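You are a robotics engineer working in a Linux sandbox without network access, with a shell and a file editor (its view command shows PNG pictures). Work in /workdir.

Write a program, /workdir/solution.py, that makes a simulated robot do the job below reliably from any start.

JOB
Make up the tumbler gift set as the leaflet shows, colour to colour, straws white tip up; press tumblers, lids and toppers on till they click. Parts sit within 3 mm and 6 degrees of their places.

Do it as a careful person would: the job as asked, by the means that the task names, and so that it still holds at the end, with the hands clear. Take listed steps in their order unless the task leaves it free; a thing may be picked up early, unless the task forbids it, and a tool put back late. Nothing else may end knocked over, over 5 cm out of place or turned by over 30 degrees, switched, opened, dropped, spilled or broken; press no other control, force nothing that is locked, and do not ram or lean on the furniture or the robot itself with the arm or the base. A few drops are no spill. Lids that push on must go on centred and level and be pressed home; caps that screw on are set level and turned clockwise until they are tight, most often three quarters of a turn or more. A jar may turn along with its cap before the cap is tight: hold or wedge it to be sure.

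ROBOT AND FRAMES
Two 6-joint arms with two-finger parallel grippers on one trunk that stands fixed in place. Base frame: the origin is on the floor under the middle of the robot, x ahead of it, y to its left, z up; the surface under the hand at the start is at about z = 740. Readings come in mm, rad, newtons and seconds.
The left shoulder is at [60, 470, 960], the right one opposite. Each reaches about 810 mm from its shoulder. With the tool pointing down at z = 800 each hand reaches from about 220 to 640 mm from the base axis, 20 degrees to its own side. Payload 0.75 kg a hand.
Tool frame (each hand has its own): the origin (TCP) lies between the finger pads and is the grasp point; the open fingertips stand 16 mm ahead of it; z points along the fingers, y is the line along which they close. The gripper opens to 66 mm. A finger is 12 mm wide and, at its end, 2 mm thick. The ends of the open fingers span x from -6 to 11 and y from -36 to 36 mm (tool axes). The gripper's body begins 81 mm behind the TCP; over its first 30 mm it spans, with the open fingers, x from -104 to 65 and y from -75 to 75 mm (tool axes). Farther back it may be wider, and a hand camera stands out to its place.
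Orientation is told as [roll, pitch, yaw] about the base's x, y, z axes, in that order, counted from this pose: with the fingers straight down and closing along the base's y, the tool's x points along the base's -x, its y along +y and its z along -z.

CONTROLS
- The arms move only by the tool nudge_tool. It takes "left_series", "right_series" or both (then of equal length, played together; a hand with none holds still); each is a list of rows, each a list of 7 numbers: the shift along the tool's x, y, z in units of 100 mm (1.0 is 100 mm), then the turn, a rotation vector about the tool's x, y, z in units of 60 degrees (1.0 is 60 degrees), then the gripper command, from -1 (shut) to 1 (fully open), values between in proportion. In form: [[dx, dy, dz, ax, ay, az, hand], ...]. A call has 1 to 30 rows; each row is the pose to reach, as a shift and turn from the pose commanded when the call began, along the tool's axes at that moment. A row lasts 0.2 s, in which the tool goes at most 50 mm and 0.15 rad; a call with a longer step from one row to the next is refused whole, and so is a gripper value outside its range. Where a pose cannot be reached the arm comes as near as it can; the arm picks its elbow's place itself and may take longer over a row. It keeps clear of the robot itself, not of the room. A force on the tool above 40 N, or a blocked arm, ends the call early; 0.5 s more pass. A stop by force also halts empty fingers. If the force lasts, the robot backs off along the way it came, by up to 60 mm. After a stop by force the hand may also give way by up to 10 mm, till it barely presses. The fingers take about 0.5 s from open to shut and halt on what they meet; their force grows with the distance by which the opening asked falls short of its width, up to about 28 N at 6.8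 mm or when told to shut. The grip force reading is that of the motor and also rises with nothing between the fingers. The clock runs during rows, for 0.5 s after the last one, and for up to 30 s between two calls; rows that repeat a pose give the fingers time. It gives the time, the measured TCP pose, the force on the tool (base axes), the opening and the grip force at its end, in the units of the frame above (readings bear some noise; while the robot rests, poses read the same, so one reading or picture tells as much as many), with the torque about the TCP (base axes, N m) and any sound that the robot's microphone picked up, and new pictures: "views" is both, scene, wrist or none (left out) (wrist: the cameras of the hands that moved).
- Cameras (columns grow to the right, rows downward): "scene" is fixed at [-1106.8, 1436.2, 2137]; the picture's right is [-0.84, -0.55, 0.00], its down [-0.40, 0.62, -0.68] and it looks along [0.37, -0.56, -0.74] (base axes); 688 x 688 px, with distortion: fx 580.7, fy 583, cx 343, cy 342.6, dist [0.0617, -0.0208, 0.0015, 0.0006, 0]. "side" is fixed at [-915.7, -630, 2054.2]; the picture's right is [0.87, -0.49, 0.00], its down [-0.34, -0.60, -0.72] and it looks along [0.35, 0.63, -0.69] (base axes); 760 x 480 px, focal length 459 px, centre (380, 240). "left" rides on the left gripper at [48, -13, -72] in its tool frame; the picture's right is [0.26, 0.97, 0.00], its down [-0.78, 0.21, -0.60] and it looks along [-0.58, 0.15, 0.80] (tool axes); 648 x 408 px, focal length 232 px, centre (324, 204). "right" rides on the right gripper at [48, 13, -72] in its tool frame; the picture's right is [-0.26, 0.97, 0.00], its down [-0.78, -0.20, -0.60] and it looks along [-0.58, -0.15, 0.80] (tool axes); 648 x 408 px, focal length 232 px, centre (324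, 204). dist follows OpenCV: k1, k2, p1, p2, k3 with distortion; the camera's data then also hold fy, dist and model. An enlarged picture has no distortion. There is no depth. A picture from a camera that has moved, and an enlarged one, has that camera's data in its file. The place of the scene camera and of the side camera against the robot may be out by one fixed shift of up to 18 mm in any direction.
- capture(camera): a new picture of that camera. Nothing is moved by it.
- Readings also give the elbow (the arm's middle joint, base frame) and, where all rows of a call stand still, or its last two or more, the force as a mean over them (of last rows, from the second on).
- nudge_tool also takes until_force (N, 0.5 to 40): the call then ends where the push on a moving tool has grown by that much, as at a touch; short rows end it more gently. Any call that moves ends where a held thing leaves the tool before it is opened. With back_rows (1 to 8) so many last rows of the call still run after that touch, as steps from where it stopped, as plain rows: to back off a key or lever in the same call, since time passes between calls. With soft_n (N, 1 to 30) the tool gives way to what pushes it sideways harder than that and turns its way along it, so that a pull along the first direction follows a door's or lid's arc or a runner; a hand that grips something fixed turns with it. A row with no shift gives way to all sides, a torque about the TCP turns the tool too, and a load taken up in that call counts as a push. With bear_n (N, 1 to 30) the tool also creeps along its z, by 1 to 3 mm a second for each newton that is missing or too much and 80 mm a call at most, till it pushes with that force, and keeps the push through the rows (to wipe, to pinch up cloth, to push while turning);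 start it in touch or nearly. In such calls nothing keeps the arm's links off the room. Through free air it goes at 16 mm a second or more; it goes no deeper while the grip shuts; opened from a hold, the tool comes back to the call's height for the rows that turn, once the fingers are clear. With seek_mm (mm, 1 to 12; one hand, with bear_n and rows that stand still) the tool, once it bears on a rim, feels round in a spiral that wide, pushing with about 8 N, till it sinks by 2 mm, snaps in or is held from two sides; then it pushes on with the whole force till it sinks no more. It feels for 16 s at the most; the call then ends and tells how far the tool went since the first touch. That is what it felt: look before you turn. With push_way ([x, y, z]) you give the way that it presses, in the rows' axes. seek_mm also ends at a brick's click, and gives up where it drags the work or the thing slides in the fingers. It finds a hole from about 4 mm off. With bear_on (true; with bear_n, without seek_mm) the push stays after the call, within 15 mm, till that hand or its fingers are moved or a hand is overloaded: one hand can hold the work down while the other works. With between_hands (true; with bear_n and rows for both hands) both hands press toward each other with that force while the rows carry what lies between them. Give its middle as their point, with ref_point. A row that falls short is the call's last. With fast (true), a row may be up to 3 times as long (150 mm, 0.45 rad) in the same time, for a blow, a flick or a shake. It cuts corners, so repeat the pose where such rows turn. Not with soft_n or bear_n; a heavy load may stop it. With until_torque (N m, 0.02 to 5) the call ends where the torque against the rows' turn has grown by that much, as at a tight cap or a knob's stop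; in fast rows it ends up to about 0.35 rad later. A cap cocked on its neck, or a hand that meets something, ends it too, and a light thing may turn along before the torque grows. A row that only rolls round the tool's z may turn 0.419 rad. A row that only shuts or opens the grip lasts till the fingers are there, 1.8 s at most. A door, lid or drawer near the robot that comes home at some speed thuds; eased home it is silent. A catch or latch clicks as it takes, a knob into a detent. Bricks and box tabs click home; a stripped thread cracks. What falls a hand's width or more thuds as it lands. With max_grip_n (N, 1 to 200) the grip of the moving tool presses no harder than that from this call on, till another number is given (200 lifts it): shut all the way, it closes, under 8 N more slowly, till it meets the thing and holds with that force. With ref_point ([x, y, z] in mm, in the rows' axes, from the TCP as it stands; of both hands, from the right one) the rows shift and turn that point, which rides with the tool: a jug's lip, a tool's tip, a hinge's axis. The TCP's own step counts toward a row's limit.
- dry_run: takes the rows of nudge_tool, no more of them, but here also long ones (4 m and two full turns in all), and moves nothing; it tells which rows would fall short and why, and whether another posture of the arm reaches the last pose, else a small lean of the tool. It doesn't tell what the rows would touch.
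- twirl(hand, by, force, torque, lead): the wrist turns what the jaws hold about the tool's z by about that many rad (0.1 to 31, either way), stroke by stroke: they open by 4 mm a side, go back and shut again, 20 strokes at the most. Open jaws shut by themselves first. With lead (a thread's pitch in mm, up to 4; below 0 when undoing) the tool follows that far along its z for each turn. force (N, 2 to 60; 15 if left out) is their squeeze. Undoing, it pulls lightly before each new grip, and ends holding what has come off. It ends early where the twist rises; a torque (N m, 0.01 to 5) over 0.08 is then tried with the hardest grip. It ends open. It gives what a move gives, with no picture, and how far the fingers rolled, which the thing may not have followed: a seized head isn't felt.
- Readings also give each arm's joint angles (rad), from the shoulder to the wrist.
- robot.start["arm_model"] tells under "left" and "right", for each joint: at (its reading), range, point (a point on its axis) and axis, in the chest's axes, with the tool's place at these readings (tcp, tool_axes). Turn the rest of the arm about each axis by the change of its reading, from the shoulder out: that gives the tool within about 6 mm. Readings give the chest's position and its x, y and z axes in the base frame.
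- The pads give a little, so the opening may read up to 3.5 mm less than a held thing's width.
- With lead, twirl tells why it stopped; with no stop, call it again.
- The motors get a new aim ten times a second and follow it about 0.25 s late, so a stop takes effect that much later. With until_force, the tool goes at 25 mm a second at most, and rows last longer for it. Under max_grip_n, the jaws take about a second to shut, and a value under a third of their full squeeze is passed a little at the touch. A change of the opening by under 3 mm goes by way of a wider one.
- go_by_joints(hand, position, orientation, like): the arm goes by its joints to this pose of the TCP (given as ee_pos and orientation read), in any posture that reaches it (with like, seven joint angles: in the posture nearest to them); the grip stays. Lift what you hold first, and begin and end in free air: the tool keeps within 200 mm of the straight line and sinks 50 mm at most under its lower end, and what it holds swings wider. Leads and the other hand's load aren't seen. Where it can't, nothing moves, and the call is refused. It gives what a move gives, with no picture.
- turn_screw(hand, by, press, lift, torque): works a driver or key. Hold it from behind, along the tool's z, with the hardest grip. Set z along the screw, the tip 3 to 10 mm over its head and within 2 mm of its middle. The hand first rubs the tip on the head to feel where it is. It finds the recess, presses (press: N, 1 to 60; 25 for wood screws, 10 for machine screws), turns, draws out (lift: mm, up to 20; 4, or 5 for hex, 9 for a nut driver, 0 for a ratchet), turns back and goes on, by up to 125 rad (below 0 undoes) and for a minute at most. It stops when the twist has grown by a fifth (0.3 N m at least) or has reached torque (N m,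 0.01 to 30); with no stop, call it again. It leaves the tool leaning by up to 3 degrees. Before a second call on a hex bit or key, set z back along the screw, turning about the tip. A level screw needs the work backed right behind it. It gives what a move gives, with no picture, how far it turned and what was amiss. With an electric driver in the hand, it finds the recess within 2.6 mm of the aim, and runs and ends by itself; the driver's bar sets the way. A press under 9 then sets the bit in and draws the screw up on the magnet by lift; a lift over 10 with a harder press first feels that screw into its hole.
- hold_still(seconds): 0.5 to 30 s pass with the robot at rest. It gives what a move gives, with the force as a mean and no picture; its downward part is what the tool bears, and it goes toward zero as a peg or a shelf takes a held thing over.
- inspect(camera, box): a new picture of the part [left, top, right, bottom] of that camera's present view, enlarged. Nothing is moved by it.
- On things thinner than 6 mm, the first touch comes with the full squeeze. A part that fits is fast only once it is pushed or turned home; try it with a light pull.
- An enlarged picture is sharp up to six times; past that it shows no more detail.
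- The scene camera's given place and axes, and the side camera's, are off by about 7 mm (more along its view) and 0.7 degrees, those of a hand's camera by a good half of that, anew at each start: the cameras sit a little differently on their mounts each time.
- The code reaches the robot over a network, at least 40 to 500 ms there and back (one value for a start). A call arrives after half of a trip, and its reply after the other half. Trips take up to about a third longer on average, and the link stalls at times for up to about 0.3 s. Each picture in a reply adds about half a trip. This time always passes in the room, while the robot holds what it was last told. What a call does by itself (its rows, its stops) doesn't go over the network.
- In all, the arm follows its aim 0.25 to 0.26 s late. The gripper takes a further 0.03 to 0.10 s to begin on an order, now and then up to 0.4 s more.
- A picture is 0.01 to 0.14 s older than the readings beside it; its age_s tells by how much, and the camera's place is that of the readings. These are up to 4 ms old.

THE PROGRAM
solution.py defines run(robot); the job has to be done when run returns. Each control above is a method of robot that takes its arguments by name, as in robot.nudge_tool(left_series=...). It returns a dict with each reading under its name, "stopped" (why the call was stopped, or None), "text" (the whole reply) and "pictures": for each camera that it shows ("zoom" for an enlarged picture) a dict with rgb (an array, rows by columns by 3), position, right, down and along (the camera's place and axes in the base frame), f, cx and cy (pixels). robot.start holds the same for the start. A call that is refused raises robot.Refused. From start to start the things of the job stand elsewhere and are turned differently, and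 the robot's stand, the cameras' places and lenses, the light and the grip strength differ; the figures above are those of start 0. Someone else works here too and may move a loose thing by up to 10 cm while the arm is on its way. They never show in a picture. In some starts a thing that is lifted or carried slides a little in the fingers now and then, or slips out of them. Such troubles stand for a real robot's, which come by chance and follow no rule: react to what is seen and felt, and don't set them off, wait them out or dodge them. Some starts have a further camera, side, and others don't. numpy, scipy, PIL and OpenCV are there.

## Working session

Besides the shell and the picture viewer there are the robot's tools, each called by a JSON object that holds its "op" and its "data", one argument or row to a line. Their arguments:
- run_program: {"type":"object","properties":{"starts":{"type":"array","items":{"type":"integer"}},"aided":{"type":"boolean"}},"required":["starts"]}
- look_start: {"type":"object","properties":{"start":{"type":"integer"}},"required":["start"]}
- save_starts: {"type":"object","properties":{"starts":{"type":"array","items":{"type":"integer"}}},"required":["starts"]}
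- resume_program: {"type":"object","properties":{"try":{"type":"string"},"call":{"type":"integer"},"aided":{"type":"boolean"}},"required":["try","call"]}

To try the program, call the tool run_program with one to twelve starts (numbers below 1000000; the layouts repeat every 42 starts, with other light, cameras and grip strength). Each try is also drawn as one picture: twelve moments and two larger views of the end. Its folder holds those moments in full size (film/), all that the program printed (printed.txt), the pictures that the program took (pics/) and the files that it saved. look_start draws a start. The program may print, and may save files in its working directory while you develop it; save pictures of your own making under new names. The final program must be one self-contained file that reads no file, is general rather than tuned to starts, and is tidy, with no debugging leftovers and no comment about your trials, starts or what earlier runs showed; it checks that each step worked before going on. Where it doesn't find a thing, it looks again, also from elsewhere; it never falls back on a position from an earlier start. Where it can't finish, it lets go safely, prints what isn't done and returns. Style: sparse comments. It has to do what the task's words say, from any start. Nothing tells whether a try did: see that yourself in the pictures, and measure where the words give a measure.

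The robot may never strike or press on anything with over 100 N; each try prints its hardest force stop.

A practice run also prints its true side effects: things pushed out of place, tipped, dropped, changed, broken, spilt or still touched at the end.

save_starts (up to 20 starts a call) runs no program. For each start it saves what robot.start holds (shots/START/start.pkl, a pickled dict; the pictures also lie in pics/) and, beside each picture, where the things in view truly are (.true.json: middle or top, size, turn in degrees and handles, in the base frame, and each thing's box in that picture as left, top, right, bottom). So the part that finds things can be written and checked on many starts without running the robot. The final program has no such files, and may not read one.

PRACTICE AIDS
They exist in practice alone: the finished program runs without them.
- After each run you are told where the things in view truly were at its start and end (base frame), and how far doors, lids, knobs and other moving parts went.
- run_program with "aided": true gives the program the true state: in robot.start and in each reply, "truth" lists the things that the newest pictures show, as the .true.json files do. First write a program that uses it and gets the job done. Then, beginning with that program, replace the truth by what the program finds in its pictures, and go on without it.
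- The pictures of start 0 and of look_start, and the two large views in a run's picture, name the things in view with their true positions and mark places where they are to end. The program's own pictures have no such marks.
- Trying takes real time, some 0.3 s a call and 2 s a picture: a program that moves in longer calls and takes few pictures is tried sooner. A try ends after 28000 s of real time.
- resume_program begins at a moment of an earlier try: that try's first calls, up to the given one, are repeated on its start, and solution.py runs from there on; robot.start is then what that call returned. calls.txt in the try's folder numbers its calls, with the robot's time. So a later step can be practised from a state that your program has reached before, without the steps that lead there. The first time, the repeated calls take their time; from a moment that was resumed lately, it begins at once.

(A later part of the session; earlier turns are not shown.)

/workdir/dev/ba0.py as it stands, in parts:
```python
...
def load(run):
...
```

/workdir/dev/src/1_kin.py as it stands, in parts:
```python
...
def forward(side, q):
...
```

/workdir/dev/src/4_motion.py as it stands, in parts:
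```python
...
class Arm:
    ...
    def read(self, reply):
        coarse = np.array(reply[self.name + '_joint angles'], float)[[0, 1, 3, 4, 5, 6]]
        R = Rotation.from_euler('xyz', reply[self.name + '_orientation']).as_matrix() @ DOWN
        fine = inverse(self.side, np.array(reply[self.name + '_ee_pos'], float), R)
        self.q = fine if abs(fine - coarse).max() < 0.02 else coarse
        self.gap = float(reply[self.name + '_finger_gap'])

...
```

{"op": "run_program", "data": {
  "starts": [4],
  "aided": true
}}

```text
start 4: the program ran to its end; ended at 419 s after 235 calls; force stops 0; side effects: set straw teal is still touched; picture: runs/007_start4/film.png
truly, at the start (base frame, mm): gift stand middle [475.0, 0.0, 755.0], turned -90.0 degrees; pink boot middle [455.0, 411.0, 753.0], turned -6.0 degrees; pink straw middle [447.0, -319.0, 826.0], turned -86.0 degrees; teal boot middle [565.0, 292.0, 757.0], turned -97.0 degrees; teal straw middle [542.0, -313.0, 826.0], turned -86.0 degrees; purple boot middle [483.0, 198.0, 757.0], turned -120.0 degrees; purple straw middle [353.0, -325.0, 826.0], turned -86.0 degrees; pink skinny tumbler middle [372.0, 394.0, 805.0], turned -84.0 degrees; pink straw lid middle [577.0, -22.0, 749.0], turned 3.0 degrees; pink straw topper middle [321.0, -96.0, 752.0], turned -50.0 degrees; teal skinny tumbler middle [386.0, 262.0, 809.0], turned -146.0 degrees; teal straw lid middle [555.0, -197.0, 753.0], turned 55.0 degrees; teal straw topper middle [379.0, -176.0, 756.0], turned -83.0 degrees; purple skinny tumbler middle [353.0, 56.0, 805.0], turned 139.0 degrees; purple straw lid middle [461.0, -475.0, 749.0], turned 47.0 degrees; purple straw topper middle [389.0, -327.0, 756.0], turned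 -117.0 degrees
truly, at the end (base frame, mm): gift stand middle [475.0, 0.0, 755.0], turned -90.0 degrees; pink boot middle [455.0, 411.0, 753.0], turned -6.0 degrees; pink straw middle [446.0, -320.0, 826.0], turned -87.0 degrees; teal boot middle [481.0, -2.0, 777.0], turned 150.0 degrees; teal straw middle [478.0, -7.0, 862.0], turned 5.0 degrees; purple boot middle [480.0, -86.0, 775.0], turned 132.0 degrees; purple straw middle [481.0, -87.0, 861.0], turned -77.0 degrees; pink skinny tumbler middle [372.0, 394.0, 805.0], turned -84.0 degrees; pink straw lid middle [577.0, -22.0, 749.0], turned 3.0 degrees; pink straw topper middle [321.0, -96.0, 752.0], turned -50.0 degrees; teal skinny tumbler middle [479.0, -5.0, 833.0], turned -133.0 degrees; teal straw lid middle [477.0, -9.0, 900.0], turned 96.0 degrees; teal straw topper middle [509.0, 33.0, 777.0], turned -162.0 degrees; purple skinny tumbler middle [480.0, -86.0, 831.0], turned 116.0 degrees; purple straw lid middle [480.0, -86.0, 897.0], turned 36.0 degrees; purple straw topper middle [387.0, -327.0, 756.0], turned -117.0 degrees
Traceback (most recent call last):
  File "solution.py", line 1241, in run
    if kind=='boot' or job.base_of(job.parts[kind,colour]).seated: job.install(job.parts[kind,colour])
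                                                                   ~~~~~~~~~~~^^^^^^^^^^^^^^^^^^^^^^^^
  File "solution.py", line 1167, in install
    self.insert(grasp, thing)
    ~~~~~~~~~~~^^^^^^^^^^^^^^
  File "solution.py", line 1142, in insert
    self.line(arm, [goal(-min(6, handling.entry))[0], point], axes, step=5 if handling.entry < 50 else 12, free=False)
    ~~~~~~~~~^^^^^^^^^^^^^^^^^^^^^^^^^^^^^^^^^^^^^^^^^^^^^^^^^^^^^^^^^^^^^^^^^^^^^^^^^^^^^^^^^^^^^^^^^^^^^^^^^^^^^^^^^
  File "solution.py", line 942, in line
    self.driver.follow(arm, np.vstack(path), free)
    ~~~~~~~~~~~~~~~~~~^^^^^^^^^^^^^^^^^^^^^^^^^^^^
  File "solution.py", line 748, in follow
    self.play(arm, np.vstack([commands, commands[-1], arm.aim_for(path[-1], 0)]))
    ~~~~~~~~~^^^^^^^^^^^^^^^^^^^^^^^^^^^^^^^^^^^^^^^^^^^^^^^^^^^^^^^^^^^^^^^^^^^^
  File "solution.py", line 740, in play
    raise Mishap(f'the {arm.name} arm was stopped: {reply["stopped"] or "out of reach"}')
<run_path>.Mishap: the right arm was stopped: stopped in row 5 (right hand): the held thing left the tool; the commanded pose is now the measured one
calls 235 wall 557 sim 418.9
```

```bash
cd /workdir; grep -v "travel" runs/007_start4/notes.txt | cut -c1-250
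```

```text
[5]    TEXT None ['taken']
[5]   look f232 stand 182 0.98 1
[7]    TEXT None ['taken']
[7]   look f232 stand 180 0.95 2
[9]    TEXT None ['taken']
[9]   look f232 stand 17 1.00 1
[11]    TEXT None ['taken']
[11]   look f232 stand 0 0.00 0 !!
[13]    TEXT None ['taken']
[13]   look f232 stand 41 0.95 1
[15]    TEXT None ['taken']
[15]   look f232 stand 123 0.96 1
[18]    TEXT None ['taken']
[18]   look f232 stand 182 0.99 1
[20]    TEXT None ['taken']
[20]   look f232 stand 180 1.00 3
[22]    TEXT None ['taken']
[22]   look f232 stand 0 0.00 0 !!
[24]    TEXT None ['taken']
[24]   look f232 stand 0 0.00 0 !!
[26]    TEXT None ['taken']
[26]   look f232 stand 42 0.90 0
[28]    TEXT None ['taken']
[28]   look f232 stand 132 0.92 1
[28] teal boot: left cost 4.6 tilt 30 yaw 20
[31]    TEXT None ['2.11 times; it has an f, cx and cy of its own']
[31]   look f489 teal boot 110 1.00 2
[32]   servo [ 0.2  0.5 -1. ]
[34]    TEXT None ['1.79 times; it has an f, cx and cy of its own']
[34]   look f415 teal boot 97 0.99 0
[34]   servo [-0.4 -0.  -0.4]
[35]   gap 58.9 ('F', [0.7, -0.7, 0.2], 33.2)
[37]    TEXT None ['taken']
[37]   look f232 teal boot 69 1.00 0
[39]    TEXT None ['1.78 times; it has an f, cx and cy of its own']
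[39]   look f413 teal boot 72 0.97 0 | stand 98 0.90 3
[41]    TEXT None ['1.84 times; it has an f, cx and cy of its own']
[41]   look f426 teal boot 69 0.99 0 | stand 87 0.91 0
[42]   servo [ 0.5 -0.1 -0.8]
[43]    TEXT None ['taken']
[43]   above est off [ 0.5 -0.1 10.2] lean [ 0.1 -0.1]  ('F', [4.6, -4.5, -2.6], 32.5) 58.9 TRUE [481.0, 0.0, 785.0] z[772.0, 799.0] tilt 1 base [475.0, 0.0, 755.0] z[740.0, 770.0] t0
[45]    TEXT None ['taken']
[45]   down est off [-0.3  0.2  0.8] lean [ 0.1 -0. ]  ('F', [-7.8, 8.0, -0.4], 31.9) 58.6 TRUE [481.0, 1.0, 776.0] z[762.0, 789.0] tilt 0 base [475.0, 0.0, 755.0] z[740.0, 770.0] t0
[48]    TEXT None ['taken']
[48]   look f232 teal boot 46 1.00 0 | stand 131 0.93 0
[49]    TEXT None ['taken']
[49]   left est off [-0.1 -0.  -0.4] lean [-0.1  0. ]  ('F', [7.2, -6.6, -1.4], 0.0) 65.9 TRUE [481.0, 1.0, 775.0] z[762.0, 788.0] tilt 0 base [475.0, 0.0, 755.0] z[740.0, 770.0] t0
[49] purple boot: left cost 5.5 tilt 30 yaw 60
[52]    TEXT None ['2.07 times; it has an f, cx and cy of its own']
[52]   look f480 purple boot 110 1.00 2
[53]   servo [0.2 0.8 1.3]
[55]    TEXT None ['1.77 times; it has an f, cx and cy of its own']
[55]   look f409 purple boot 97 0.94 1
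[55]   servo [-0.3  0.6 -0.8]
[56]   gap 57.3 ('F', [1.1, -1.5, 0.0], 32.9)
[58]    TEXT None ['taken']
[58]   look f232 purple boot 67 0.88 0
[60]    TEXT None ['1.85 times; it has an f, cx and cy of its own']
[60]   look f429 purple boot 79 1.00 0 | stand 108 0.86 1
[62]    TEXT None ['1.83 times; it has an f, cx and cy of its own']
[62]   look f423 purple boot 71 0.99 0 | stand 110 0.90 11
[63]   servo [0.7 1.3 1.2]
[64]   servo [ 1.4  0.5 -1.4]
[65]   servo [-0.6 -0.3  1.9]
[66]   servo [-1.7 -0.8  0.2]
[68]    TEXT None ['taken']
[68]   above est off [ 1.8  0.3 11.1] lean [-0.3  0.1]  ('F', [1.9, -2.1, -1.1], 33.1) 57.3 TRUE [482.0, -85.0, 786.0] z[772.0, 799.0] tilt 1 base [475.0, 0.0, 755.0] z[740.0, 770.0] t0
[70]    TEXT None ['taken']
[70]   down est off [ 1.5 -1.   1.6] lean [-0.5  0.3]  ('F', [1.2, -1.8, -0.4], 32.4) 57.3 TRUE [480.0, -85.0, 775.0] z[762.0, 789.0] tilt 1 base [475.0, 0.0, 755.0] z[740.0, 770.0] t0
[73]    TEXT None ['taken']
[73]   look f232 purple boot 50 0.92 2 | stand 64 0.97 26
[74]    TEXT None ['taken']
[74]   left est off [-0.2  0.1 -0.5] lean [0.1 0.2]  ('F', [-0.5, 0.8, -1.9], 0.0) 66.0 TRUE [480.0, -85.0, 775.0] z[762.0, 788.0] tilt 0 base [475.0, 0.0, 755.0] z[740.0, 770.0] t0
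[74] teal tumbler: left cost 0.6 tilt 20 yaw -60
[76]    TEXT None ['2.29 times; it has an f, cx and cy of its own']
[76]   look f531 teal tumbler 245 0.58 1
[77]   servo [-0.5 -0.8  0.3]
[79]    TEXT None ['1.83 times; it has an f, cx and cy of its own']
[79]   look f424 teal tumbler 203 0.57 2
[79]   servo [ 0.5 -0.2  1.5]
[80]   gap 52.9 ('F', [0.5, -1.3, -0.2], 32.9)
[82]    TEXT None ['taken']
[82]   look f232 teal tumbler 181 0.79 1
[84]    TEXT None ['1.46 times; it has an f, cx and cy of its own']
[84]   look f339 teal tumbler 165 0.84 1 | teal boot 0 0.00 0 !!
[86]    TEXT None ['1.48 times; it has an f, cx and cy of its own']
[86]   look f342 teal tumbler 161 0.79 0 | teal boot 2 0.00 0 !!
[87]   servo [ 0.5  0.3 -0.6]
[88]    TEXT None ['taken']
[88]   above est off [ 0.8  0.4 25.4] lean [-0.2 -0. ]  ('F', [3.2, -3.5, -1.4], 32.2) 52.9 TRUE [482.0, 1.0, 856.0] z[790.0, 921.0] tilt 0 base [481.0, 1.0, 775.0] z[762.0, 788.0] t0
[89]    TEXT None ['heard: snap']
[90]    TEXT None ['taken']
[90]   down est off [ 1.2 -1.6  1.1] lean [-0.2  0.3]  ('F', [13.1, -13.8, 1.9], 33.0) 52.9 TRUE [482.0, 0.0, 831.0] z[766.0, 896.0] tilt 0 base [482.0, 0.0, 775.0] z[762.0, 788.0] t0
[91]   pushed [-0.   2.7  5.1 -2.8 11.2 -1.5] ('F', [8.5, -9.5, 16.9], 33.0)
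[93]    TEXT None ['taken']
[93]   pressed est off [-0.6  2.2 -2.2] lean [ 0.1 -0.3]  ('F', [1.9, -1.3, -2.5], 32.7) 52.9 TRUE [482.0, 0.0, 832.0] z[767.0, 898.0] tilt 1 base [482.0, 0.0, 776.0] z[762.0, 790.0] t1
[96]    TEXT None ['taken']
[96]   look f232 teal tumbler 195 0.61 2 | teal boot 1 0.00 0 !!
[97]    TEXT None ['taken']
[97]   left est off [ 0.3 -0.9  0.7] lean [-0.2  0.5]  ('F', [11.7, -12.5, 2.2], 0.1) 64.9 TRUE [482.0, 0.0, 831.0] z[766.0, 896.0] tilt 0 base [482.0, 0.0, 775.0] z[762.0, 788.0] t0
[97] purple tumbler: right cost 0.2 tilt 10 yaw 60
[100]    TEXT None ['2.49 times; it has an f, cx and cy of its own']
[100]   look f576 purple tumbler 254 0.68 3
[101]   servo [-0.1 -0.8 -3.1]
[103]    TEXT None ['1.85 times; it has an f, cx and cy of its own']
[103]   look f428 purple tumbler 231 0.65 3
[103]   servo [0.6 1.1 2.7]
[104]   servo [ 1.  -1.5  0.4]
[106]   gap 52.2 ('F', [4.8, 11.2, -0.2], 33.3)
[108]    TEXT None ['taken']
[108]   look f232 purple tumbler 185 0.74 0
[110]    TEXT None ['1.58 times; it has an f, cx and cy of its own']
[110]   look f366 purple tumbler 164 0.67 7 | purple boot 0 0.00 0 !!
[112]    TEXT None ['1.64 times; it has an f, cx and cy of its own']
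[112]   look f381 purple tumbler 160 0.62 0 | purple boot 0 0.00 0 !!
[113]   servo [-0.  -0.6  1.1]
[114]    TEXT None ['taken']
[114]   above est off [ 0.3 -0.7 27.1] lean [-0.2  0.1]  ('F', [-3.4, -4.2, -2.4], 32.7) 52.2 TRUE [483.0, -86.0, 854.0] z[789.0, 920.0] tilt 1 base [480.0, -85.0, 775.0] z[762.0, 788.0] t0
[116]    TEXT None ['taken']
[116]   down est off [12.8 10.1 24.4] lean [-2.6 -2.3]  ('F', [1.0, 1.5, 11.7], 32.7) 52.2 TRUE [490.0, -80.0, 852.0] z[787.0, 918.0] tilt 1 base [483.0, -84.0, 780.0] z[760.0, 800.0] t12
[117]    TEXT None ['heard: snap']
[117]   pushed [ 2.9 29.1 12.3 -1.6 28.9 -1.2] ('F', [2.8, 0.1, 13.8], 33.8)
[119]    TEXT None ['taken']
[119]   pressed est off [5.3 5.  7.4] lean [-1.1 -1. ]  ('F', [3.1, 3.0, -5.9], 33.2) 52.0 TRUE [485.0, -83.0, 836.0] z[770.0, 903.0] tilt 3 base [482.0, -84.0, 780.0] z[766.0, 795.0] t3
[122]    TEXT None ['taken']
[122]   look f232 purple tumbler 171 0.32 1 !! | purple boot 0 0.00 0 !!
[123]    TEXT None ['taken']
[123]   left est off [ 0.1  0.1 -0. ] lean [0. 0.]  ('F', [0.9, 2.2, -0.9], 0.1) 65.1 TRUE [481.0, -86.0, 831.0] z[766.0, 896.0] tilt 0 base [481.0, -86.0, 775.0] z[762.0, 788.0] t0
[123] teal lid: right cost 3.0 tilt 30 yaw 10
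[125]    TEXT None ['2.02 times; it has an f, cx and cy of its own']
[125]   look f468 teal lid 88 0.99 1
[126]   servo [-0.9  2.1  0.2]
[128]    TEXT None ['1.75 times; it has an f, cx and cy of its own']
[128]   look f406 teal lid 80 0.91 1
[128]   servo [-0.1  0.5 -0.5]
[129]   gap 51.8 ('F', [3.1, 1.6, -0.8], 32.9)
[131]    TEXT None ['taken']
[131]   look f232 teal lid 55 0.95 0
[133]    TEXT None ['1.84 times; it has an f, cx and cy of its own']
[133]   look f425 teal lid 62 0.95 0 | teal tumbler 153 0.41 4 !!
[135]    TEXT None ['1.78 times; it has an f, cx and cy of its own']
[135]   look f413 teal lid 61 0.93 0 | teal tumbler 141 0.35 4 !!
[136]   servo [-0.5 -1.6 -0.5]
[137]   servo [0.6 0.9 0.2]
[138]   servo [-0.5 -0.6 -3.2]
[139]   servo [ 0.  -1.4 -2.1]
[141]    TEXT None ['taken']
[141]   above est off [-0.   1.7 11.9] lean [ 0.1 -0.4]  ('F', [3.6, 5.7, 0.0], 32.4) 51.8 TRUE [482.0, 2.0, 909.0] z[900.0, 919.0] tilt 1 base [482.0, 0.0, 831.0] z[766.0, 896.0] t0
[143]    TEXT None ['taken']
[143]   down est off [0.5 0.2 1.2] lean [-0.2 -0.3]  ('F', [-2.9, -3.7, -0.5], 32.6) 51.8 TRUE [483.0, 0.0, 899.0] z[889.0, 908.0] tilt 1 base [482.0, 0.0, 831.0] z[766.0, 896.0] t0
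[144]   pushed [  2.7  -1.2  -1.7 -14.1  25.7   4.6] ('F', [3.7, 4.6, 18.3], 33.7)
[146]    TEXT None ['taken']
[146]   pressed est off [-0.7 -0.9  1.5] lean [-0.   0.1]  ('F', [-1.4, -1.7, 0.2], 33.6) 51.8 TRUE [482.0, 0.0, 899.0] z[889.0, 909.0] tilt 2 base [482.0, -1.0, 831.0] z[766.0, 896.0] t0
[149]    TEXT None ['taken']
[149]   look f232 teal lid 58 0.90 1 | teal tumbler 45 0.58 1
[150]    TEXT None ['taken']
[150]   left est off [-0.  -0.2  0.2] lean [-0.2  0.1]  ('F', [3.3, 3.8, 0.3], 0.0) 66.1 TRUE [482.0, -1.0, 899.0] z[890.0, 908.0] tilt 0 base [482.0, -1.0, 831.0] z[766.0, 896.0] t0
[150] purple lid: right cost 0.6 tilt 10 yaw 50
[152]    TEXT None ['2.23 times; it has an f, cx and cy of its own']
[152]   look f516 purple lid 88 0.89 2
[153]   servo [-1.2 -0.9  0. ]
[155]    TEXT None ['1.78 times; it has an f, cx and cy of its own']
[155]   look f412 purple lid 88 0.88 1
[155]   servo [ 1.2 -1.1  0.7]
[156]   servo [ 0.3 -0.1 -0.2]
[157]   gap 52.9 ('F', [2.2, -1.3, -0.1], 33.4)
[159]    TEXT None ['taken']
[159]   look f232 purple lid 59 0.98 0
[161]    TEXT None ['1.92 times; it has an f, cx and cy of its own']
[161]   look f444 purple lid 68 0.94 0 | purple tumbler 132 0.67 9
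[163]    TEXT None ['1.84 times; it has an f, cx and cy of its own']
[163]   look f426 purple lid 66 0.94 0 | purple tumbler 111 0.57 7
[164]   servo [-0.1  0.2 -1.1]
[165]    TEXT None ['taken']
[165]   above est off [-0.1  0.2  9.4] lean [0.  0.1]  ('F', [3.0, 3.3, -1.6], 32.9) 52.9 TRUE [479.0, -86.0, 907.0] z[897.0, 916.0] tilt 1 base [481.0, -86.0, 831.0] z[766.0, 896.0] t0
[166]    TEXT None ['heard: snap']
[167]    TEXT None ['taken']
[167]   down est off [ 1.6 -0.1  0.4] lean [-0.2 -0.2]  ('F', [4.0, 3.0, 0.4], 32.5) 52.9 TRUE [480.0, -86.0, 897.0] z[888.0, 907.0] tilt 0 base [480.0, -86.0, 831.0] z[766.0, 896.0] t0
[168]   pushed [ 0.5 -1.8  3.7  1.4 10.  -1.8] ('F', [4.7, 4.7, 19.9], 32.9)
[170]    TEXT None ['taken']
[170]   pressed est off [-0.3 -1.5  0.6] lean [0.1 0. ]  ('F', [-7.2, -5.6, -3.5], 32.5) 52.9 TRUE [479.0, -88.0, 898.0] z[888.0, 907.0] tilt 1 base [479.0, -87.0, 832.0] z[766.0, 897.0] t1
[173]    TEXT None ['taken']
[173]   look f232 purple lid 54 0.98 1 | purple tumbler 21 0.95 1
[174]    TEXT None ['taken']
[174]   left est off [ 0.5  0.1 -0.1] lean [-0.1  0.1]  ('F', [1.3, 0.9, 0.2], 0.0) 66.1 TRUE [480.0, -86.0, 897.0] z[888.0, 906.0] tilt 0 base [480.0, -86.0, 831.0] z[766.0, 896.0] t0
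[174] teal straw: right cost 3.6 tilt -50 yaw 100
[176]    TEXT None ['2.77 times; it has an f, cx and cy of its own']
[176]   look f642 teal straw 112 0.71 1
[177]   servo [-0.6 -0.9 -0.1]
[179]    TEXT None ['2.01 times; it has an f, cx and cy of its own']
[179]   look f465 teal straw 114 0.86 2
[179]   servo [ 0.9 -0.3  1.5]
[180]   gap 6.5 ('F', [-4.0, -2.1, 0.0], 32.9)
[182]    TEXT None ['taken']
[182]   look f232 teal straw 1 0.00 0 !!
[184]    TEXT None ['4.16 times; it has an f, cx and cy of its own']
[184]   look f965 teal straw 5 0.00 0 !! | teal lid 7 1.00 0 !!
[186]    TEXT None ['4.10 times; it has an f, cx and cy of its own']
[186]   look f950 teal straw 4 0.00 0 !! | teal lid 8 1.00 0
[187]   servo [ 0.1 -0.1 -0.3]
[188]    TEXT None ['taken']
[188]   above est off [ -0.1  -0.1 138.7] lean [ 0.1 -0. ]  ('F', [-0.8, -1.6, -1.5], 33.1) 6.5 TRUE [482.0, -1.0, 992.0] z[910.0, 1075.0] tilt 0 base [482.0, -1.0, 899.0] z[890.0, 908.0] t0
[190]    TEXT None ['taken']
[190]   down est off [2.5 2.6 7. ] lean [-0.6 -0.4]  ('F', [1.8, 2.8, 2.6], 33.2) 6.5 TRUE [484.0, -1.0, 861.0] z[778.0, 943.0] tilt 0 base [483.0, -1.0, 898.0] z[889.0, 908.0] t0
[193]    TEXT None ['taken']
[193]   look f232 teal straw 28 0.57 1 | teal lid 18 1.00 1
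[194]    TEXT None ['taken']
[194]   left est off [ 0.  -0.1  0.4] lean [0.3 0.1]  ('F', [-2.2, -4.2, -2.7], 0.1) 19.6 TRUE [483.0, -1.0, 861.0] z[778.0, 943.0] tilt 0 base [482.0, -1.0, 899.0] z[890.0, 908.0] t0
[194] purple straw: right cost 2.3 tilt 20 yaw 30
[196]    TEXT None ['2.33 times; it has an f, cx and cy of its own']
[196]   look f540 purple straw 99 0.80 0
[197]   servo [-0.8  0.4 -0.4]
[199]    TEXT None ['1.89 times; it has an f, cx and cy of its own']
[199]   look f438 purple straw 96 0.84 1
[199]   servo [-0.7 -1.1  0.1]
[200]   gap 6.9 ('F', [-0.3, 0.0, -0.7], 33.0)
[202]    TEXT None ['taken']
[202]   look f232 purple straw 56 0.89 0
[204]    TEXT None ['3.16 times; it has an f, cx and cy of its own']
[204]   look f732 purple straw 35 0.97 0 | purple lid 47 1.00 1
[206]    TEXT None ['3.10 times; it has an f, cx and cy of its own']
[206]   look f718 purple straw 28 1.00 0 | purple lid 59 1.00 1
[207]   servo [ 1.4  1.2 -1.1]
[208]   servo [0.4 0.4 1.1]
[209]    TEXT None ['taken']
[209]   above est off [  1.1   0.5 140.1] lean [-0.3 -0. ]  ('F', [8.8, 9.2, 4.7], 33.4) 6.9 TRUE [480.0, -87.0, 995.0] z[913.0, 1078.0] tilt 1 base [480.0, -86.0, 897.0] z[888.0, 906.0] t0
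[211]    TEXT None ['taken']
[211]   down est off [3.  3.  5.3] lean [-0.5 -0.6]  ('F', [0.0, 0.1, 1.1], 32.9) 6.9 TRUE [481.0, -87.0, 861.0] z[778.0, 943.0] tilt 0 base [480.0, -86.0, 897.0] z[888.0, 906.0] t0
[214]    TEXT None ['taken']
[214]   look f232 purple straw 30 0.67 0 | purple lid 45 0.91 0
[215]    TEXT None ['taken']
[215]   left est off [ 0.  -0.4  0.3] lean [ 0.  -0.1]  ('F', [3.9, 4.3, 1.5], 0.0) 19.6 TRUE [481.0, -87.0, 861.0] z[778.0, 943.0] tilt 0 base [480.0, -86.0, 897.0] z[888.0, 906.0] t0
[215] teal topper: right cost 2.5 tilt 30 yaw 100
[217]    TEXT None ['2.06 times; it has an f, cx and cy of its own']
[217]   look f478 teal topper 100 0.47 7
[218]   servo [ 0.3 -0.5  0.1]
[220]    TEXT None ['1.75 times; it has an f, cx and cy of its own']
[220]   look f405 teal topper 97 0.61 6
[220]   servo [1.4 2.9 0.3]
[221]   servo [0.3 0.  0.7]
[222]   gap 20.4 ('F', [3.7, 3.1, -0.1], 33.1)
[224]    TEXT None ['taken']
[224]   look f232 teal topper 37 1.00 5
[226]    TEXT None ['1.84 times; it has an f, cx and cy of its own']
[226]   look f426 teal topper 67 0.87 0 | teal straw 46 0.72 1
[228]    TEXT None ['1.79 times; it has an f, cx and cy of its own']
[228]   look f414 teal topper 66 0.79 0 | teal straw 48 0.65 1
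[229]   servo [2.4 1.4 7.9]
[230]   servo [1.  1.4 7.5]
[231]   servo [1.5 1.6 6.8]
[232]   servo [1.  1.7 6.9]
[234]    TEXT None ['taken']
[234]   above est off [ 1.   1.7 19.4] lean [-0.5 -0.8]  ('F', [4.3, 3.7, 7.0], 33.0) 20.2 TRUE [486.0, 2.0, 954.0] z[939.0, 968.0] tilt 10 base [481.0, -2.0, 860.0] z[778.0, 943.0] t2
[235]    TEXT stopped in row 5 (right hand): the held thing left the tool; the commanded pose is now the measured one ['heard: thud', 'stopped in row 5 (right hand): the held thing left the tool; the commanded pose is now the measured one']
[235] Traceback (most recent call last):
  File "solution.py", line 1241, in run
    if kind=='boot' or job.base_of(job.parts[kind,colour]).seated: job.install(job.parts[kind,colour])
                                                                   ~~~~~~~~~~~^^^^^^^^^^^^^^^^^^^^^^^^
  File "solution.py", line 1167, in install
    self.insert(grasp, thing)
    ~~~~~~~~~~~^^^^^^^^^^^^^^
  File "solution.py", line 1142, in insert
    self.line(arm, [goal(-min(6, handling.entry))[0], point], axes, step=5 if handling.entry < 50 else 12, free=False)
    ~~~~~~~~~^^^^^^^^^^^^^^^^^^^^^^^^^^^^^^^^^^^^^^^^^^^^^^^^^^^^^^^^^^^^^^^^^^^^^^^^^^^^^^^^^^^^^^^^^^^^^^^^^^^^^^^^^
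  File "solution.py", line 942, in line
    self.driver.follow(arm, np.vstack(path), free)
    ~~~~~~~~~~~~~~~~~~^^^^^^^^^^^^^^^^^^^^^^^^^^^^
  File "solution.py", line 748, in follow
    self.play(arm, np.vstack([commands, commands[-1], arm.aim_for(path[-1], 0)]))
    ~~~~~~~~~^^^^^^^^^^^^^^^^^^^^^^^^^^^^^^^^^^^^^^^^^^^^^^^^^^^^^^^^^^^^^^^^^^^^
  File "solution.py", line 740, in play
    raise Mishap(f'the {arm.name} arm was stopped: {reply["stopped"] or "out of reach"}')
<run_path>.Mishap: the right arm was stopped: stopped in row 5 (right hand): the held thing left the tool; the commanded pose is now the measured one
```

View /workdir/runs/007_start4/film.png

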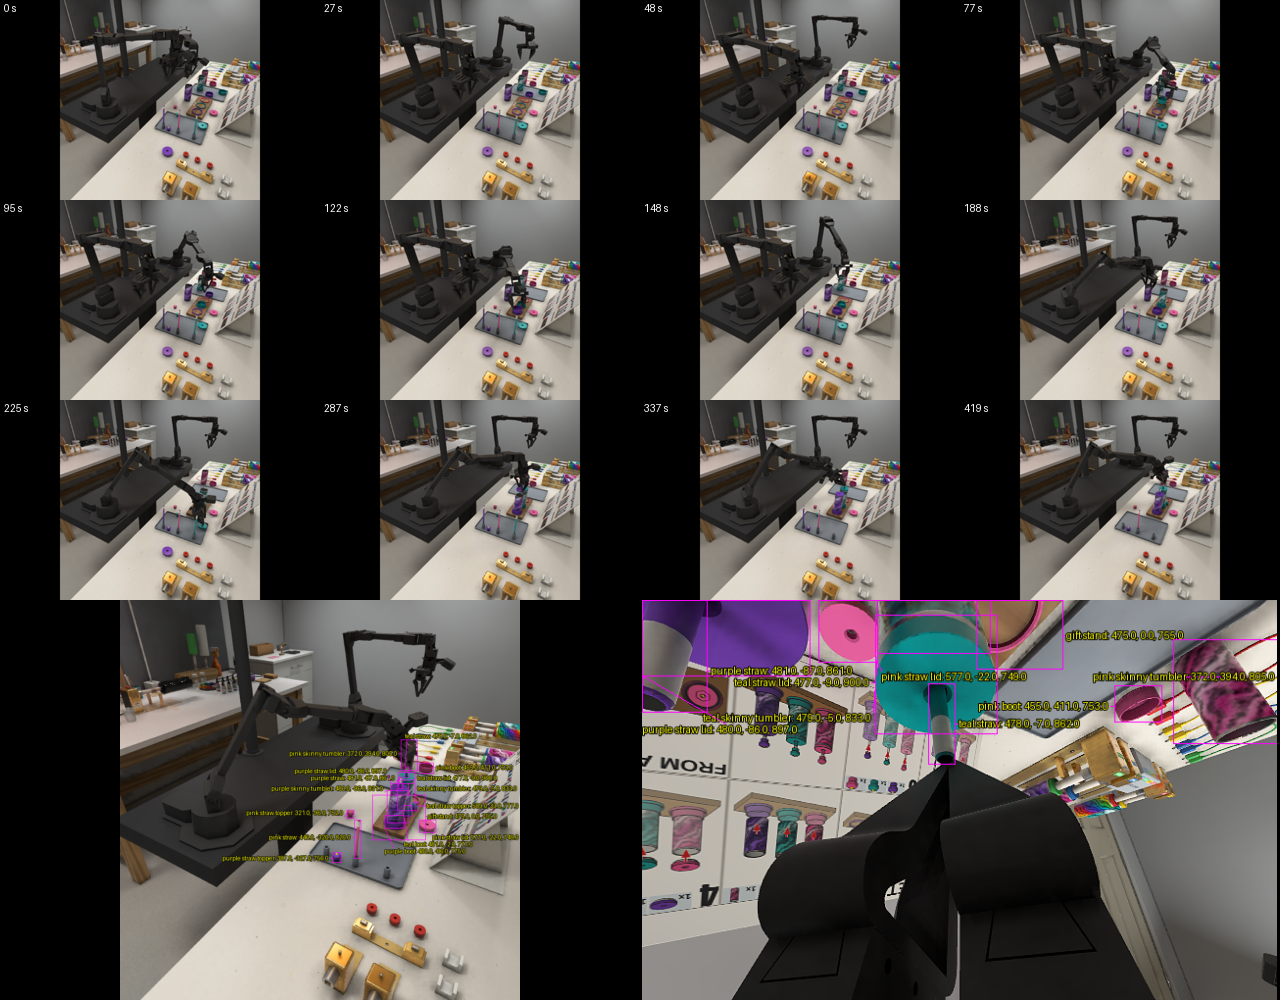

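```bash
cd /workdir/dev; cat > s1.py <<'E'
exec(open('/workdir/dev/lib.py').read())
D=pickle.load(open(f'/workdir/runs/{sys.argv[1]}/log.pkl','rb'))
for nm in('nudge_tool','inspect','capture','go_by_joints'):
    w=[(o['wall'],len(next((v for kk,v in k.items() if 'series' in kk),[]))) for n,k,o in D['log'] if n==nm]; w=np.array(w); print(nm,len(w),w[:,0].sum(),w[:,0].mean(),np.polyfit(w[:,1],w[:,0],1) if nm=='nudge_tool' else '',w[:,1].sum())
np.set_printoptions(precision=1)
for s in D['servos']:
    if not s['free']: continue
    d=s['path'][-1]-s['before']; c=forward(s['side'],s['path'][-1]); c2=forward(s['side'],s['q'])
    if len(s['path'])<12: print(s['n'],s['side'],len(s['path']),'move',1000*d,'err',1000*(s['q']-s['path'][-1]),'mm',c2.p-c.p,'u',1000*(s['cmd'][-1]-s['q']))
E
python3 s1.py 007_start4 | sed 's/  */ /g' | head -90
```

```text
nudge_tool 139 416.72186946868896 2.99799906092582 [0.2 1.12] 1305.0
inspect 36 43.52605843544006 1.209057178762224 0.0
capture 58 75.80480575561523 1.306979409579573 0.0
go_by_joints 2 1.9685006141662598 0.9842503070831299 0.0
3 1 9 move [-751.6 -241. 299.7 1.7 -82. -748.3] err [ 2.8 -3.5 3.7 0.1 -2.3 0.8] mm [-0.6 0.9 -0.1] u [ -6.6 -15. -7.4 2.5 -1.6 -3.8]
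6 -1 9 move [ 204.2 -107.5 180.3 -159.3 -102.4 1043.7] err [-2.1 -2.3 12. 0.3 -6.1 -3.5] mm [ 0.5 1.1 -2.4] u [ 5.8 -35.1 -13.9 -4.9 -5.1 5.8]
8 -1 9 move [-457. 7.2 -23.3 39.4 -6.6 -314.6] err [-1.5 -3.9 2.1 -1.2 -5.4 -3.6] mm [0.9 0.7 1.7] u [ -2.5 -8.8 -12.8 1.3 -2. -1.5]
10 -1 8 move [-392.3 -158.4 281.5 30.5 -70.3 -208.2] err [ 3.5 2.1 1.2 -2. -7.2 0.1] mm [ 1.3 -1.5 -1.3] u [ -6.5 -34.9 -10.9 3.5 3.5 -2.9]
12 -1 9 move [ 62.6 -662.6 895.7 -3.7 -126.1 383.3] err [-1.3 -1.9 -5.7 -2.8 1.6 -4.2] mm [1. 0.8 2.3] u [ 6.1 -17.5 -4.2 -0.6 -0.2 9.3]
16 -1 10 move [-652.3 -333.8 262.6 2.3 62.3 343.9] err [ 3.4 6.2 -9.3 -1. 2.2 4.6] mm [ 2.1 -0.7 1. ] u [ -8.3 -23.8 1.1 3.8 -0.7 2.8]
19 1 9 move [ 186.1 -96.4 168.2 -126.8 -105.3 1057. ] err [-1.2 0.3 1.4 -2.1 3.2 -1.6] mm [ 0.4 -1.3 -0.7] u [ 4.9 -33.8 -8.2 -2.1 -5.5 4.4]
21 1 9 move [-452.8 -11.5 15.7 31.8 -27.8 -310.5] err [-0.6 -1.6 -7.1 -0.9 4.7 0.6] mm [ 0.1 -0.5 3. ] u [ -4.8 -32.1 -0.7 1.9 -9.3 -4.2]
23 1 8 move [-392.6 -155.8 281.6 30.1 -74.5 -216. ] err [-1.6 5.6 -0.7 -1.5 -4.3 1.7] mm [ 1.4 -1. -2.5] u [ -3.4 -35.6 -2.6 3.8 -3.2 -5.7]
25 1 9 move [ 67.3 -663.2 891.4 -0.6 -124.4 382.2] err [ 0.8 -3. 1.5 1.3 4.7 0.1] mm [-1.5 0.3 0.4] u [ 4. -15.8 -4. -2.9 -8.8 3.4]
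29 1 10 move [-652.1 -335.6 270.3 2.7 67.2 347. ] err [ 0.4 -0.8 0.9 3.3 -0.2 -0.6] mm [-0.2 0.8 -0. ] u [ -4.3 -16.1 -4.2 0.1 5.7 4.2]
32 -1 6 move [ -2.3 56.1 9.3 -50.1 -50.1 66.8] err [-0.9 2.2 0.3 -3.5 -2.2 8.8] mm [ 0.2 0.5 -1. ] u [-6.5 -8.7 -1.4 1.9 1.1 -4.7]
33 -1 5 move [ 0.9 33.3 -1.2 -30.8 -23.6 32.4] err [ -0.3 0.6 -1.4 9.5 2.1 -10.4] mm [-0.5 -0.1 -0.4] u [ 5.4 -8.6 -13.6 -9.5 -2.2 8.8]
40 -1 5 move [ 2.5 20. 24.3 10.8 -45.7 -23.9] err [-0.3 -2. 5.2 3.6 -4.5 0.8] mm [-0.2 0.1 -0.1] u [ 5.6 -9. -6.9 3. -1.6 -4.2]
42 -1 3 move [ 0.2 11.1 -0.8 3.3 -8.3 -10.3] err [-0.3 4. -5.5 -1.2 2.4 2.1] mm [ 0.5 -0.2 -0.8] u [ -0.3 -13.7 -11.2 5.7 -5.8 -6. ]
47 -1 7 move [ -0. -60.2 -13.3 -29.3 64.1 46.2] err [ 0.1 1.7 -2.2 1.9 -5.2 4.1] mm [ 1. -0.9 0.1] u [ -0.8 -44.6 -10.8 0.9 3.2 1. ]
53 -1 6 move [ 2.2 48.6 6.1 -5.6 -41. 30.2] err [-0.3 -3.4 2.9 -2.8 0.9 1.5] mm [0.1 0.8 1.3] u [ 5.8 -7.6 -3.2 -4.9 -0. 0.9]
54 -1 5 move [ 0.3 35. -3.8 -3.4 -27. 15.6] err [-0.5 1.1 0.7 0.2 3.2 -1.1] mm [-0.5 1. -0.6] u [ 0. -10. -10.3 -6.6 -2.8 2.5]
61 -1 5 move [ 2. 9.5 34.4 -3. -46.8 6.3] err [ 1.6 -2.5 5.1 3.3 -1.9 -4.8] mm [-1.6 -0.5 -0.1] u [ 4.1 -12.1 -8.1 -3.7 -4.5 7.6]
63 -1 3 move [ -1.4 5.6 11.2 -3.1 -17.4 6.2] err [-2.1 -3. 0.9 1.4 4.8 -1.5] mm [0.7 1.3 1.2] u [ -4.7 -9.9 -7.2 -3.1 -10. 7.4]
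64 -1 2 move [ 2.1 3. -0.9 -1.4 -4.8 1.5] err [-1.2 3.1 -0.6 -3.8 -4.4 4. ] mm [ 1.3 0.5 -1.4] u [ 6.2 -14.1 -12.9 1.6 -3.9 2.8]
65 -1 2 move [ 1.2 -3.1 0.6 3.8 4.4 -4. ] err [ 1.3 -5.3 4.6 -1.6 -0.4 0.3] mm [-0.7 -0.2 1.9] u [ 4.5 -42.3 -11.4 2.9 -0.1 -5.7]
66 -1 2 move [-1.3 5.3 -4.6 1.6 0.4 -0.3] err [ 0.8 1.8 -6.2 8.6 8.6 -3.3] mm [-1.6 -0.7 0.2] u [ -6.3 -14. -7.6 -6.7 -8.8 2.6]
67 -1 2 move [-0.8 -1.8 6.2 -8.6 -8.6 3.3] err [-1.7 0.5 0.2 -2.8 -4.7 0.3] mm [1.6 0.4 0.1] u [ -4.3 -45. -8.5 -0.7 -2.5 3.9]
72 -1 7 move [ 0. -52.8 -20.2 3.8 72.8 -5.6] err [-0.5 0.7 6.3 -1.1 -7. -5.5] mm [ 0.2 0.5 -2.3] u [ 0.5 -44.6 -16.5 0.7 3.9 -0.2]
77 -1 6 move [ 1.4 43.2 49.4 21.8 -83.3 -30.9] err [ 1.8 0.4 -2.1 0.4 3.6 -1.5] mm [-0.4 -0.8 0.3] u [ 3.5 -5.9 -2.6 1.2 -3.7 0.7]
78 -1 8 move [ -1.8 62.7 39.1 42.7 -98.4 -51.9] err [-0.4 -1.8 -0.3 6.9 -0.5 -3.8] mm [ 0.2 -0.7 1. ] u [-3.6 -4.2 -2.4 -5.6 -1.4 4. ]
83 -1 11 move [ 367.9 752.8 -1377.6 -282.2 547.6 743.4] err [-0.7 -2.7 -0.7 -1.9 6. 1.1] mm [-0. 1.2 1.5] u [ 4.9 -10.1 -13.3 -3.5 -6.5 4.9]
85 -1 5 move [ 1.3 -4.9 70.3 1.3 -77. -4.2] err [-1.1 1.8 -0.3 -6. -6.1 0.6] mm [ 2.1 0.3 -0.6] u [ 5.8 -46.8 -6. 3.3 0.8 1.8]
87 -1 3 move [ 0.4 -0.8 19.1 7.7 -14.6 -2.3] err [ 0. -0.6 3.4 -3.2 -4.3 2.5] mm [ 0.5 0.3 -0.6] u [ 0.9 -45.6 -9.5 2.9 1.4 -0.5]
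95 -1 9 move [ 0. -22.7 -125.1 -0.7 147.8 1.6] err [-0.2 2. 4.6 0.5 -6.6 -1.1] mm [ 0.2 -0.2 -2.5] u [ 1.1 -44. -17.1 -1.6 8.3 5.9]
101 1 5 move [ 0.2 -2.6 90.9 6.2 -92.2 1.3] err [-0. 2.3 5.5 -1.5 -3.3 -0. ] mm [-0.1 -0.8 -3.2] u [ -0.6 -12.5 -9.1 3.5 -6.5 2.5]
102 1 7 move [ 0. 15.7 57.4 1.5 -77.7 0.1] err [ -0.3 1.9 -10.8 4.3 3.3 -1.2] mm [0.3 1.9 2.4] u [ -0.4 -13.6 3.8 -1.7 -10.9 -0. ]
104 1 2 move [ 2.1 1.6 5.3 -6.2 -1.4 2.7] err [-1.7 -1.7 1.7 -2.7 2.8 -1.1] mm [ 0.9 -1.4 0.3] u [ 4.9 -11.3 -1.7 1.6 -12.6 3.5]
105 1 2 move [ 1.7 1.7 -1.7 2.7 -2.8 1.1] err [ 0.8 4.5 -7.7 -2. -2.1 3. ] mm [ 0.7 1.7 -0.1] u [ 3.5 -16.4 -6.6 3.9 -9.5 0.2]
111 1 5 move [ 0.3 21. 9. -14.5 -19.8 6.7] err [-0.2 -9.6 9.8 2.5 0.3 -2.4] mm [-1.7 -1. 2.2] u [ 0.3 -11.4 -6. -4.1 -12.6 4.3]
113 1 4 move [ 0.8 11.5 8.3 -3.6 -20.3 2.6] err [ 0.4 -3.4 2.5 -3.1 -0.1 0.5] mm [-0. -0.6 1.1] u [ 4.3 -11.4 -5. 0.5 -12.4 3. ]
121 1 9 move [ 0. -20.4 -130.5 0.4 151. -1.5] err [-0.3 -0.1 7.5 -0.2 -4.4 1.5] mm [-0.3 -0.6 -2.3] u [ 0.3 -36.6 -17.5 0.8 8.1 -3.1]
126 1 6 move [ 1.5 47.3 16.8 -57.6 -53.4 62.2] err [ 1.6 -1.4 2.4 9.7 -6.8 -10.8] mm [-0.9 2. 0.3] u [ 2.7 -7.7 -0.4 -13.6 -7.8 12.8]
127 1 4 move [ -1.6 30. -4. -40.6 -16.7 44.5] err [-0.3 1.2 0.5 6.7 -3.4 -8. ] mm [-0.3 0.4 -0.8] u [ -4.2 -9.4 -12.8 -14.5 -6.8 16.9]
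134 1 5 move [ -1.8 14.2 31.4 7.7 -49.5 -4.6] err [ 0.2 3.6 -7.2 -6.8 2.5 3.4] mm [1.4 0.3 0.4] u [ -4.6 -13.3 5.1 7.4 -12.6 -7. ]
136 1 3 move [ 0.2 3.1 15.6 7.6 -18.1 -4.2] err [-0.2 -2. 3.5 -4. 3.9 5.6] mm [-0.5 -1.5 -0.6] u [ -0.7 -10.1 -1. 9. -15.6 -11.3]
137 1 2 move [ 0.2 2. -3.5 4. -3.9 -5.6] err [-0.7 1.4 -1.5 3.9 -4.3 -2.4] mm [0.6 0.8 0.2] u [ -0.1 -12.2 -13.4 3.7 -10. -7. ]
138 1 2 move [ 0.7 -1.4 1.5 -3.9 4.3 2.4] err [ 0.2 2.4 4.9 -1.2 -2.9 3.8] mm [-0.5 -0.6 -3.2] u [ 2.7 -39.4 -4.4 -6.4 4.8 8.6]
139 1 2 move [-0.2 -2.4 -4.9 1.2 2.9 -3.8] err [-0.1 1.2 2.8 -5.9 1.4 4.4] mm [ 0. -1.3 -2.1] u [ -0.8 -39.8 -17.4 11.2 2.4 -12.8]
140 1 2 move [ 0.1 -1.2 -2.8 5.9 -1.4 -4.4] err [-0.3 0.9 -4.7 8.5 -0.5 -6.1] mm [0. 1.5 1.4] u [ -0.6 -40.3 -11.8 0.6 -10.7 -5.2]
148 1 7 move [ 0. -26.9 -67.5 -2.1 94.4 3.1] err [-0.4 -0.4 4.8 -4.9 2.4 6.8] mm [-0.2 -1.7 -2. ] u [ -0.5 -38.8 -18.2 -2.4 0.7 3.4]
153 1 6 move [ -1.8 63.3 15.7 17.3 -71.4 -24.6] err [-2.4 -0.9 1.3 -1.4 3.9 2.9] mm [-1.2 -0.9 -0. ] u [ -2.2 -4.7 -1.3 4.4 -11.5 -8. ]
154 1 4 move [ 2.4 34.7 -0.1 14.3 -37.7 -18.5] err [-1.6 -0.9 0.9 -2.7 -6.3 -0.1] mm [ 0.9 -1.3 0.2] u [ 4.7 -4.3 -13.5 6.5 -3.9 -6.9]
156 1 2 move [ 1. 2.1 -0.5 3.5 5.3 -1.4] err [-0.3 1.1 -0.9 1. -0.3 -2. ] mm [ 0.3 -0.1 -0.2] u [ 4.5 -5.7 -12.2 4.6 5. -4.9]
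162 1 5 move [ -4.4 -11.9 80.9 7.9 -71.2 -3.5] err [ 3.5 3. -0.2 0.3 -5.2 0.4] mm [-0.7 2.2 -1.4] u [ -6.2 -42.1 2.8 3.5 -8. -6.3]
164 1 3 move [ -2.6 -5.5 28.4 -2.2 -24.5 4.5] err [ 0.9 2.5 -0.8 -1.7 0.1 4. ] mm [-0.1 0.2 -1.1] u [ -5.9 -43.4 3.6 0.7 -9.9 1.2]
172 1 7 move [ -0. -16.7 -84.4 0.3 101.1 -1. ] err [-0. -2.5 1.4 -1. -0.9 -0.9] mm [ 0. -0.2 1. ] u [ -0.9 -39.5 -16.1 2.9 4. -5.8]
177 1 5 move [ 3. 12.6 61.9 11.1 -51.5 54.7] err [-1.3 -3.8 6.5 2. -2.4 1.9] mm [-0.6 -0.9 -0.1] u [ 5. -8.1 -2.4 -3.6 -5.3 3.3]
178 1 6 move [ 1.3 29.8 20.1 3.4 -35.1 35.3] err [ 0.5 -1.2 -1.5 1.5 -2.5 -4.1] mm [0.5 0.9 0.5] u [ 4. -8.3 1.5 -4.3 -3.6 8.1]
185 1 5 move [ 2.5 -8.8 71.2 -19.6 -53.2 43.4] err [-2.1 -0.5 -1.9 4.2 -5.1 -3.7] mm [0.7 0.5 1. ] u [ 6.3 -37.7 1.3 -10.4 -6.1 10.2]
187 1 4 move [ 2.1 -0.4 23.3 -11.4 -10.9 19. ] err [-0.7 -0.7 1.8 1.4 -1.6 -0.9] mm [ 0.1 -0.1 -0.3] u [ 6.3 -22.2 -1.2 -10.4 -6.2 9.8]
192 1 8 move [ 0. -46.3 -67.2 78.4 70.6 -118.5] err [-0.7 -2.4 2.9 5.8 1.5 -4.7] mm [-0.5 -1. -0.4] u [ 1.2 -35.7 -19.2 -9.5 3.7 0.2]
197 1 5 move [ 7.4 38.7 56.6 2.1 -91.5 -4.6] err [-0.1 0.7 -0.1 5. 2.8 -8. ] mm [-0.7 0.3 -0.4] u [ 6.4 -0.9 0.3 -5.9 -9.2 5.9]
198 1 6 move [ 0.1 43.9 41.6 -0.4 -88.8 2.2] err [ 0.6 0.3 2.1 -7.3 1.3 8.8] mm [-0.7 -1. -0.9] u [ 0.7 -1.1 -1.4 1.4 -9.5 0.2]
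205 1 5 move [ -1.5 -41.1 132.3 0.4 -89.2 4.1] err [ 1.2 -2.6 6. -2.2 -1.3 0.2] mm [-0.6 -0.3 -0.6] u [ -5.1 -33.7 -7. 0.7 -8.3 4.1]
207 1 3 move [ -1.4 -8.2 34.9 1.6 -30. 0.8] err [ 1.4 4.5 -3. -3.9 -5.1 1.8] mm [ 1.3 1.2 -1.1] u [ -6.1 -39. -2. 3.5 -3.6 2.4]
208 1 2 move [-1.4 -4.5 3. 3.9 5.1 -1.8] err [ 1.6 0.5 -3.6 -4. -0.4 1.9] mm [0.3 0.4 1.1] u [ -7.2 -37.9 0.6 5.1 1.4 -0.5]
213 1 8 move [ 0. -23.8 -105. 1.5 128.8 -3.1] err [-0.3 -2.2 2.2 4.2 0.6 1.3] mm [-0.8 -0. 0.4] u [ -0.5 -35.2 -16.9 -1.4 0.6 -0.8]
218 1 5 move [ 2.1 53.4 10.5 55.2 -45.6 -72.6] err [-0. -1.4 0.6 -4. -2.1 9.2] mm [ 0.3 -0.5 0.2] u [ 5. -4.3 0.4 10.7 -3.2 -11.1]
219 1 5 move [ 0. 43. -0.9 43. -24.9 -59.1] err [-0.3 0.5 -1.1 5.3 -2. -2.1] mm [0.9 0.6 0.3] u [ -0.5 -5.4 -11.3 2.8 -1.8 -5.8]
221 1 2 move [-4.3 -3.7 8. -2.7 1.8 -4.8] err [-1.4 -1.1 -0.1 2.8 1.8 -1.6] mm [0.3 0. 0.7] u [ -5.2 -28.8 1.2 1.2 2.5 -4.9]
227 1 5 move [ -0.6 -0. 59.7 0.9 -82.2 -0.9] err [-1.3 -0.6 -3.9 0.6 -3.9 -3. ] mm [1.5 0.5 2.5] u [-4.4 -7.8 -3.5 1.7 -2.4 -1.8]
229 1 4 move [ 1.8 4.5 17. 0.7 -12.1 4.2] err [ 0. -5.9 -9. -6. -3.6 1.8] mm [2.1 1.2 8. ] u [ 5.4 -2. 4.1 8. -0.1 0.2]
230 1 3 move [-0. 5.9 9. 6. 3.6 -1.8] err [ 0. -6.4 -8.9 1.2 1.8 0.2] mm [0.8 1.2 7.6] u [ 0.2 2.3 9.8 4.5 -1.6 -3.4]
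231 1 3 move [-0. 6.4 8.9 -1.2 -1.8 -0.2] err [-0. -6.6 -4. 0.1 -7.9 0.9] mm [1.3 1.4 6.9] u [ 0.3 6.7 10.8 0.9 5.3 -2.1]
232 1 3 move [ 0. 6.6 4. -0.1 7.9 -0.9] err [-0.1 -6.7 -5.1 3.7 -4.7 -1.2] mm [0.8 1.5 7. ] u [ 0.4 11. 14.5 -0.8 7.3 -2.1]
233 1 3 move [ 0.1 6.7 5.1 -3.7 4.7 1.2] err [-0.3 -7.4 -1.9 4.1 -7.2 -1.7] mm [0.7 1.2 6.4] u [ 0.6 16.1 14.6 -3.1 11.6 2.6]
```

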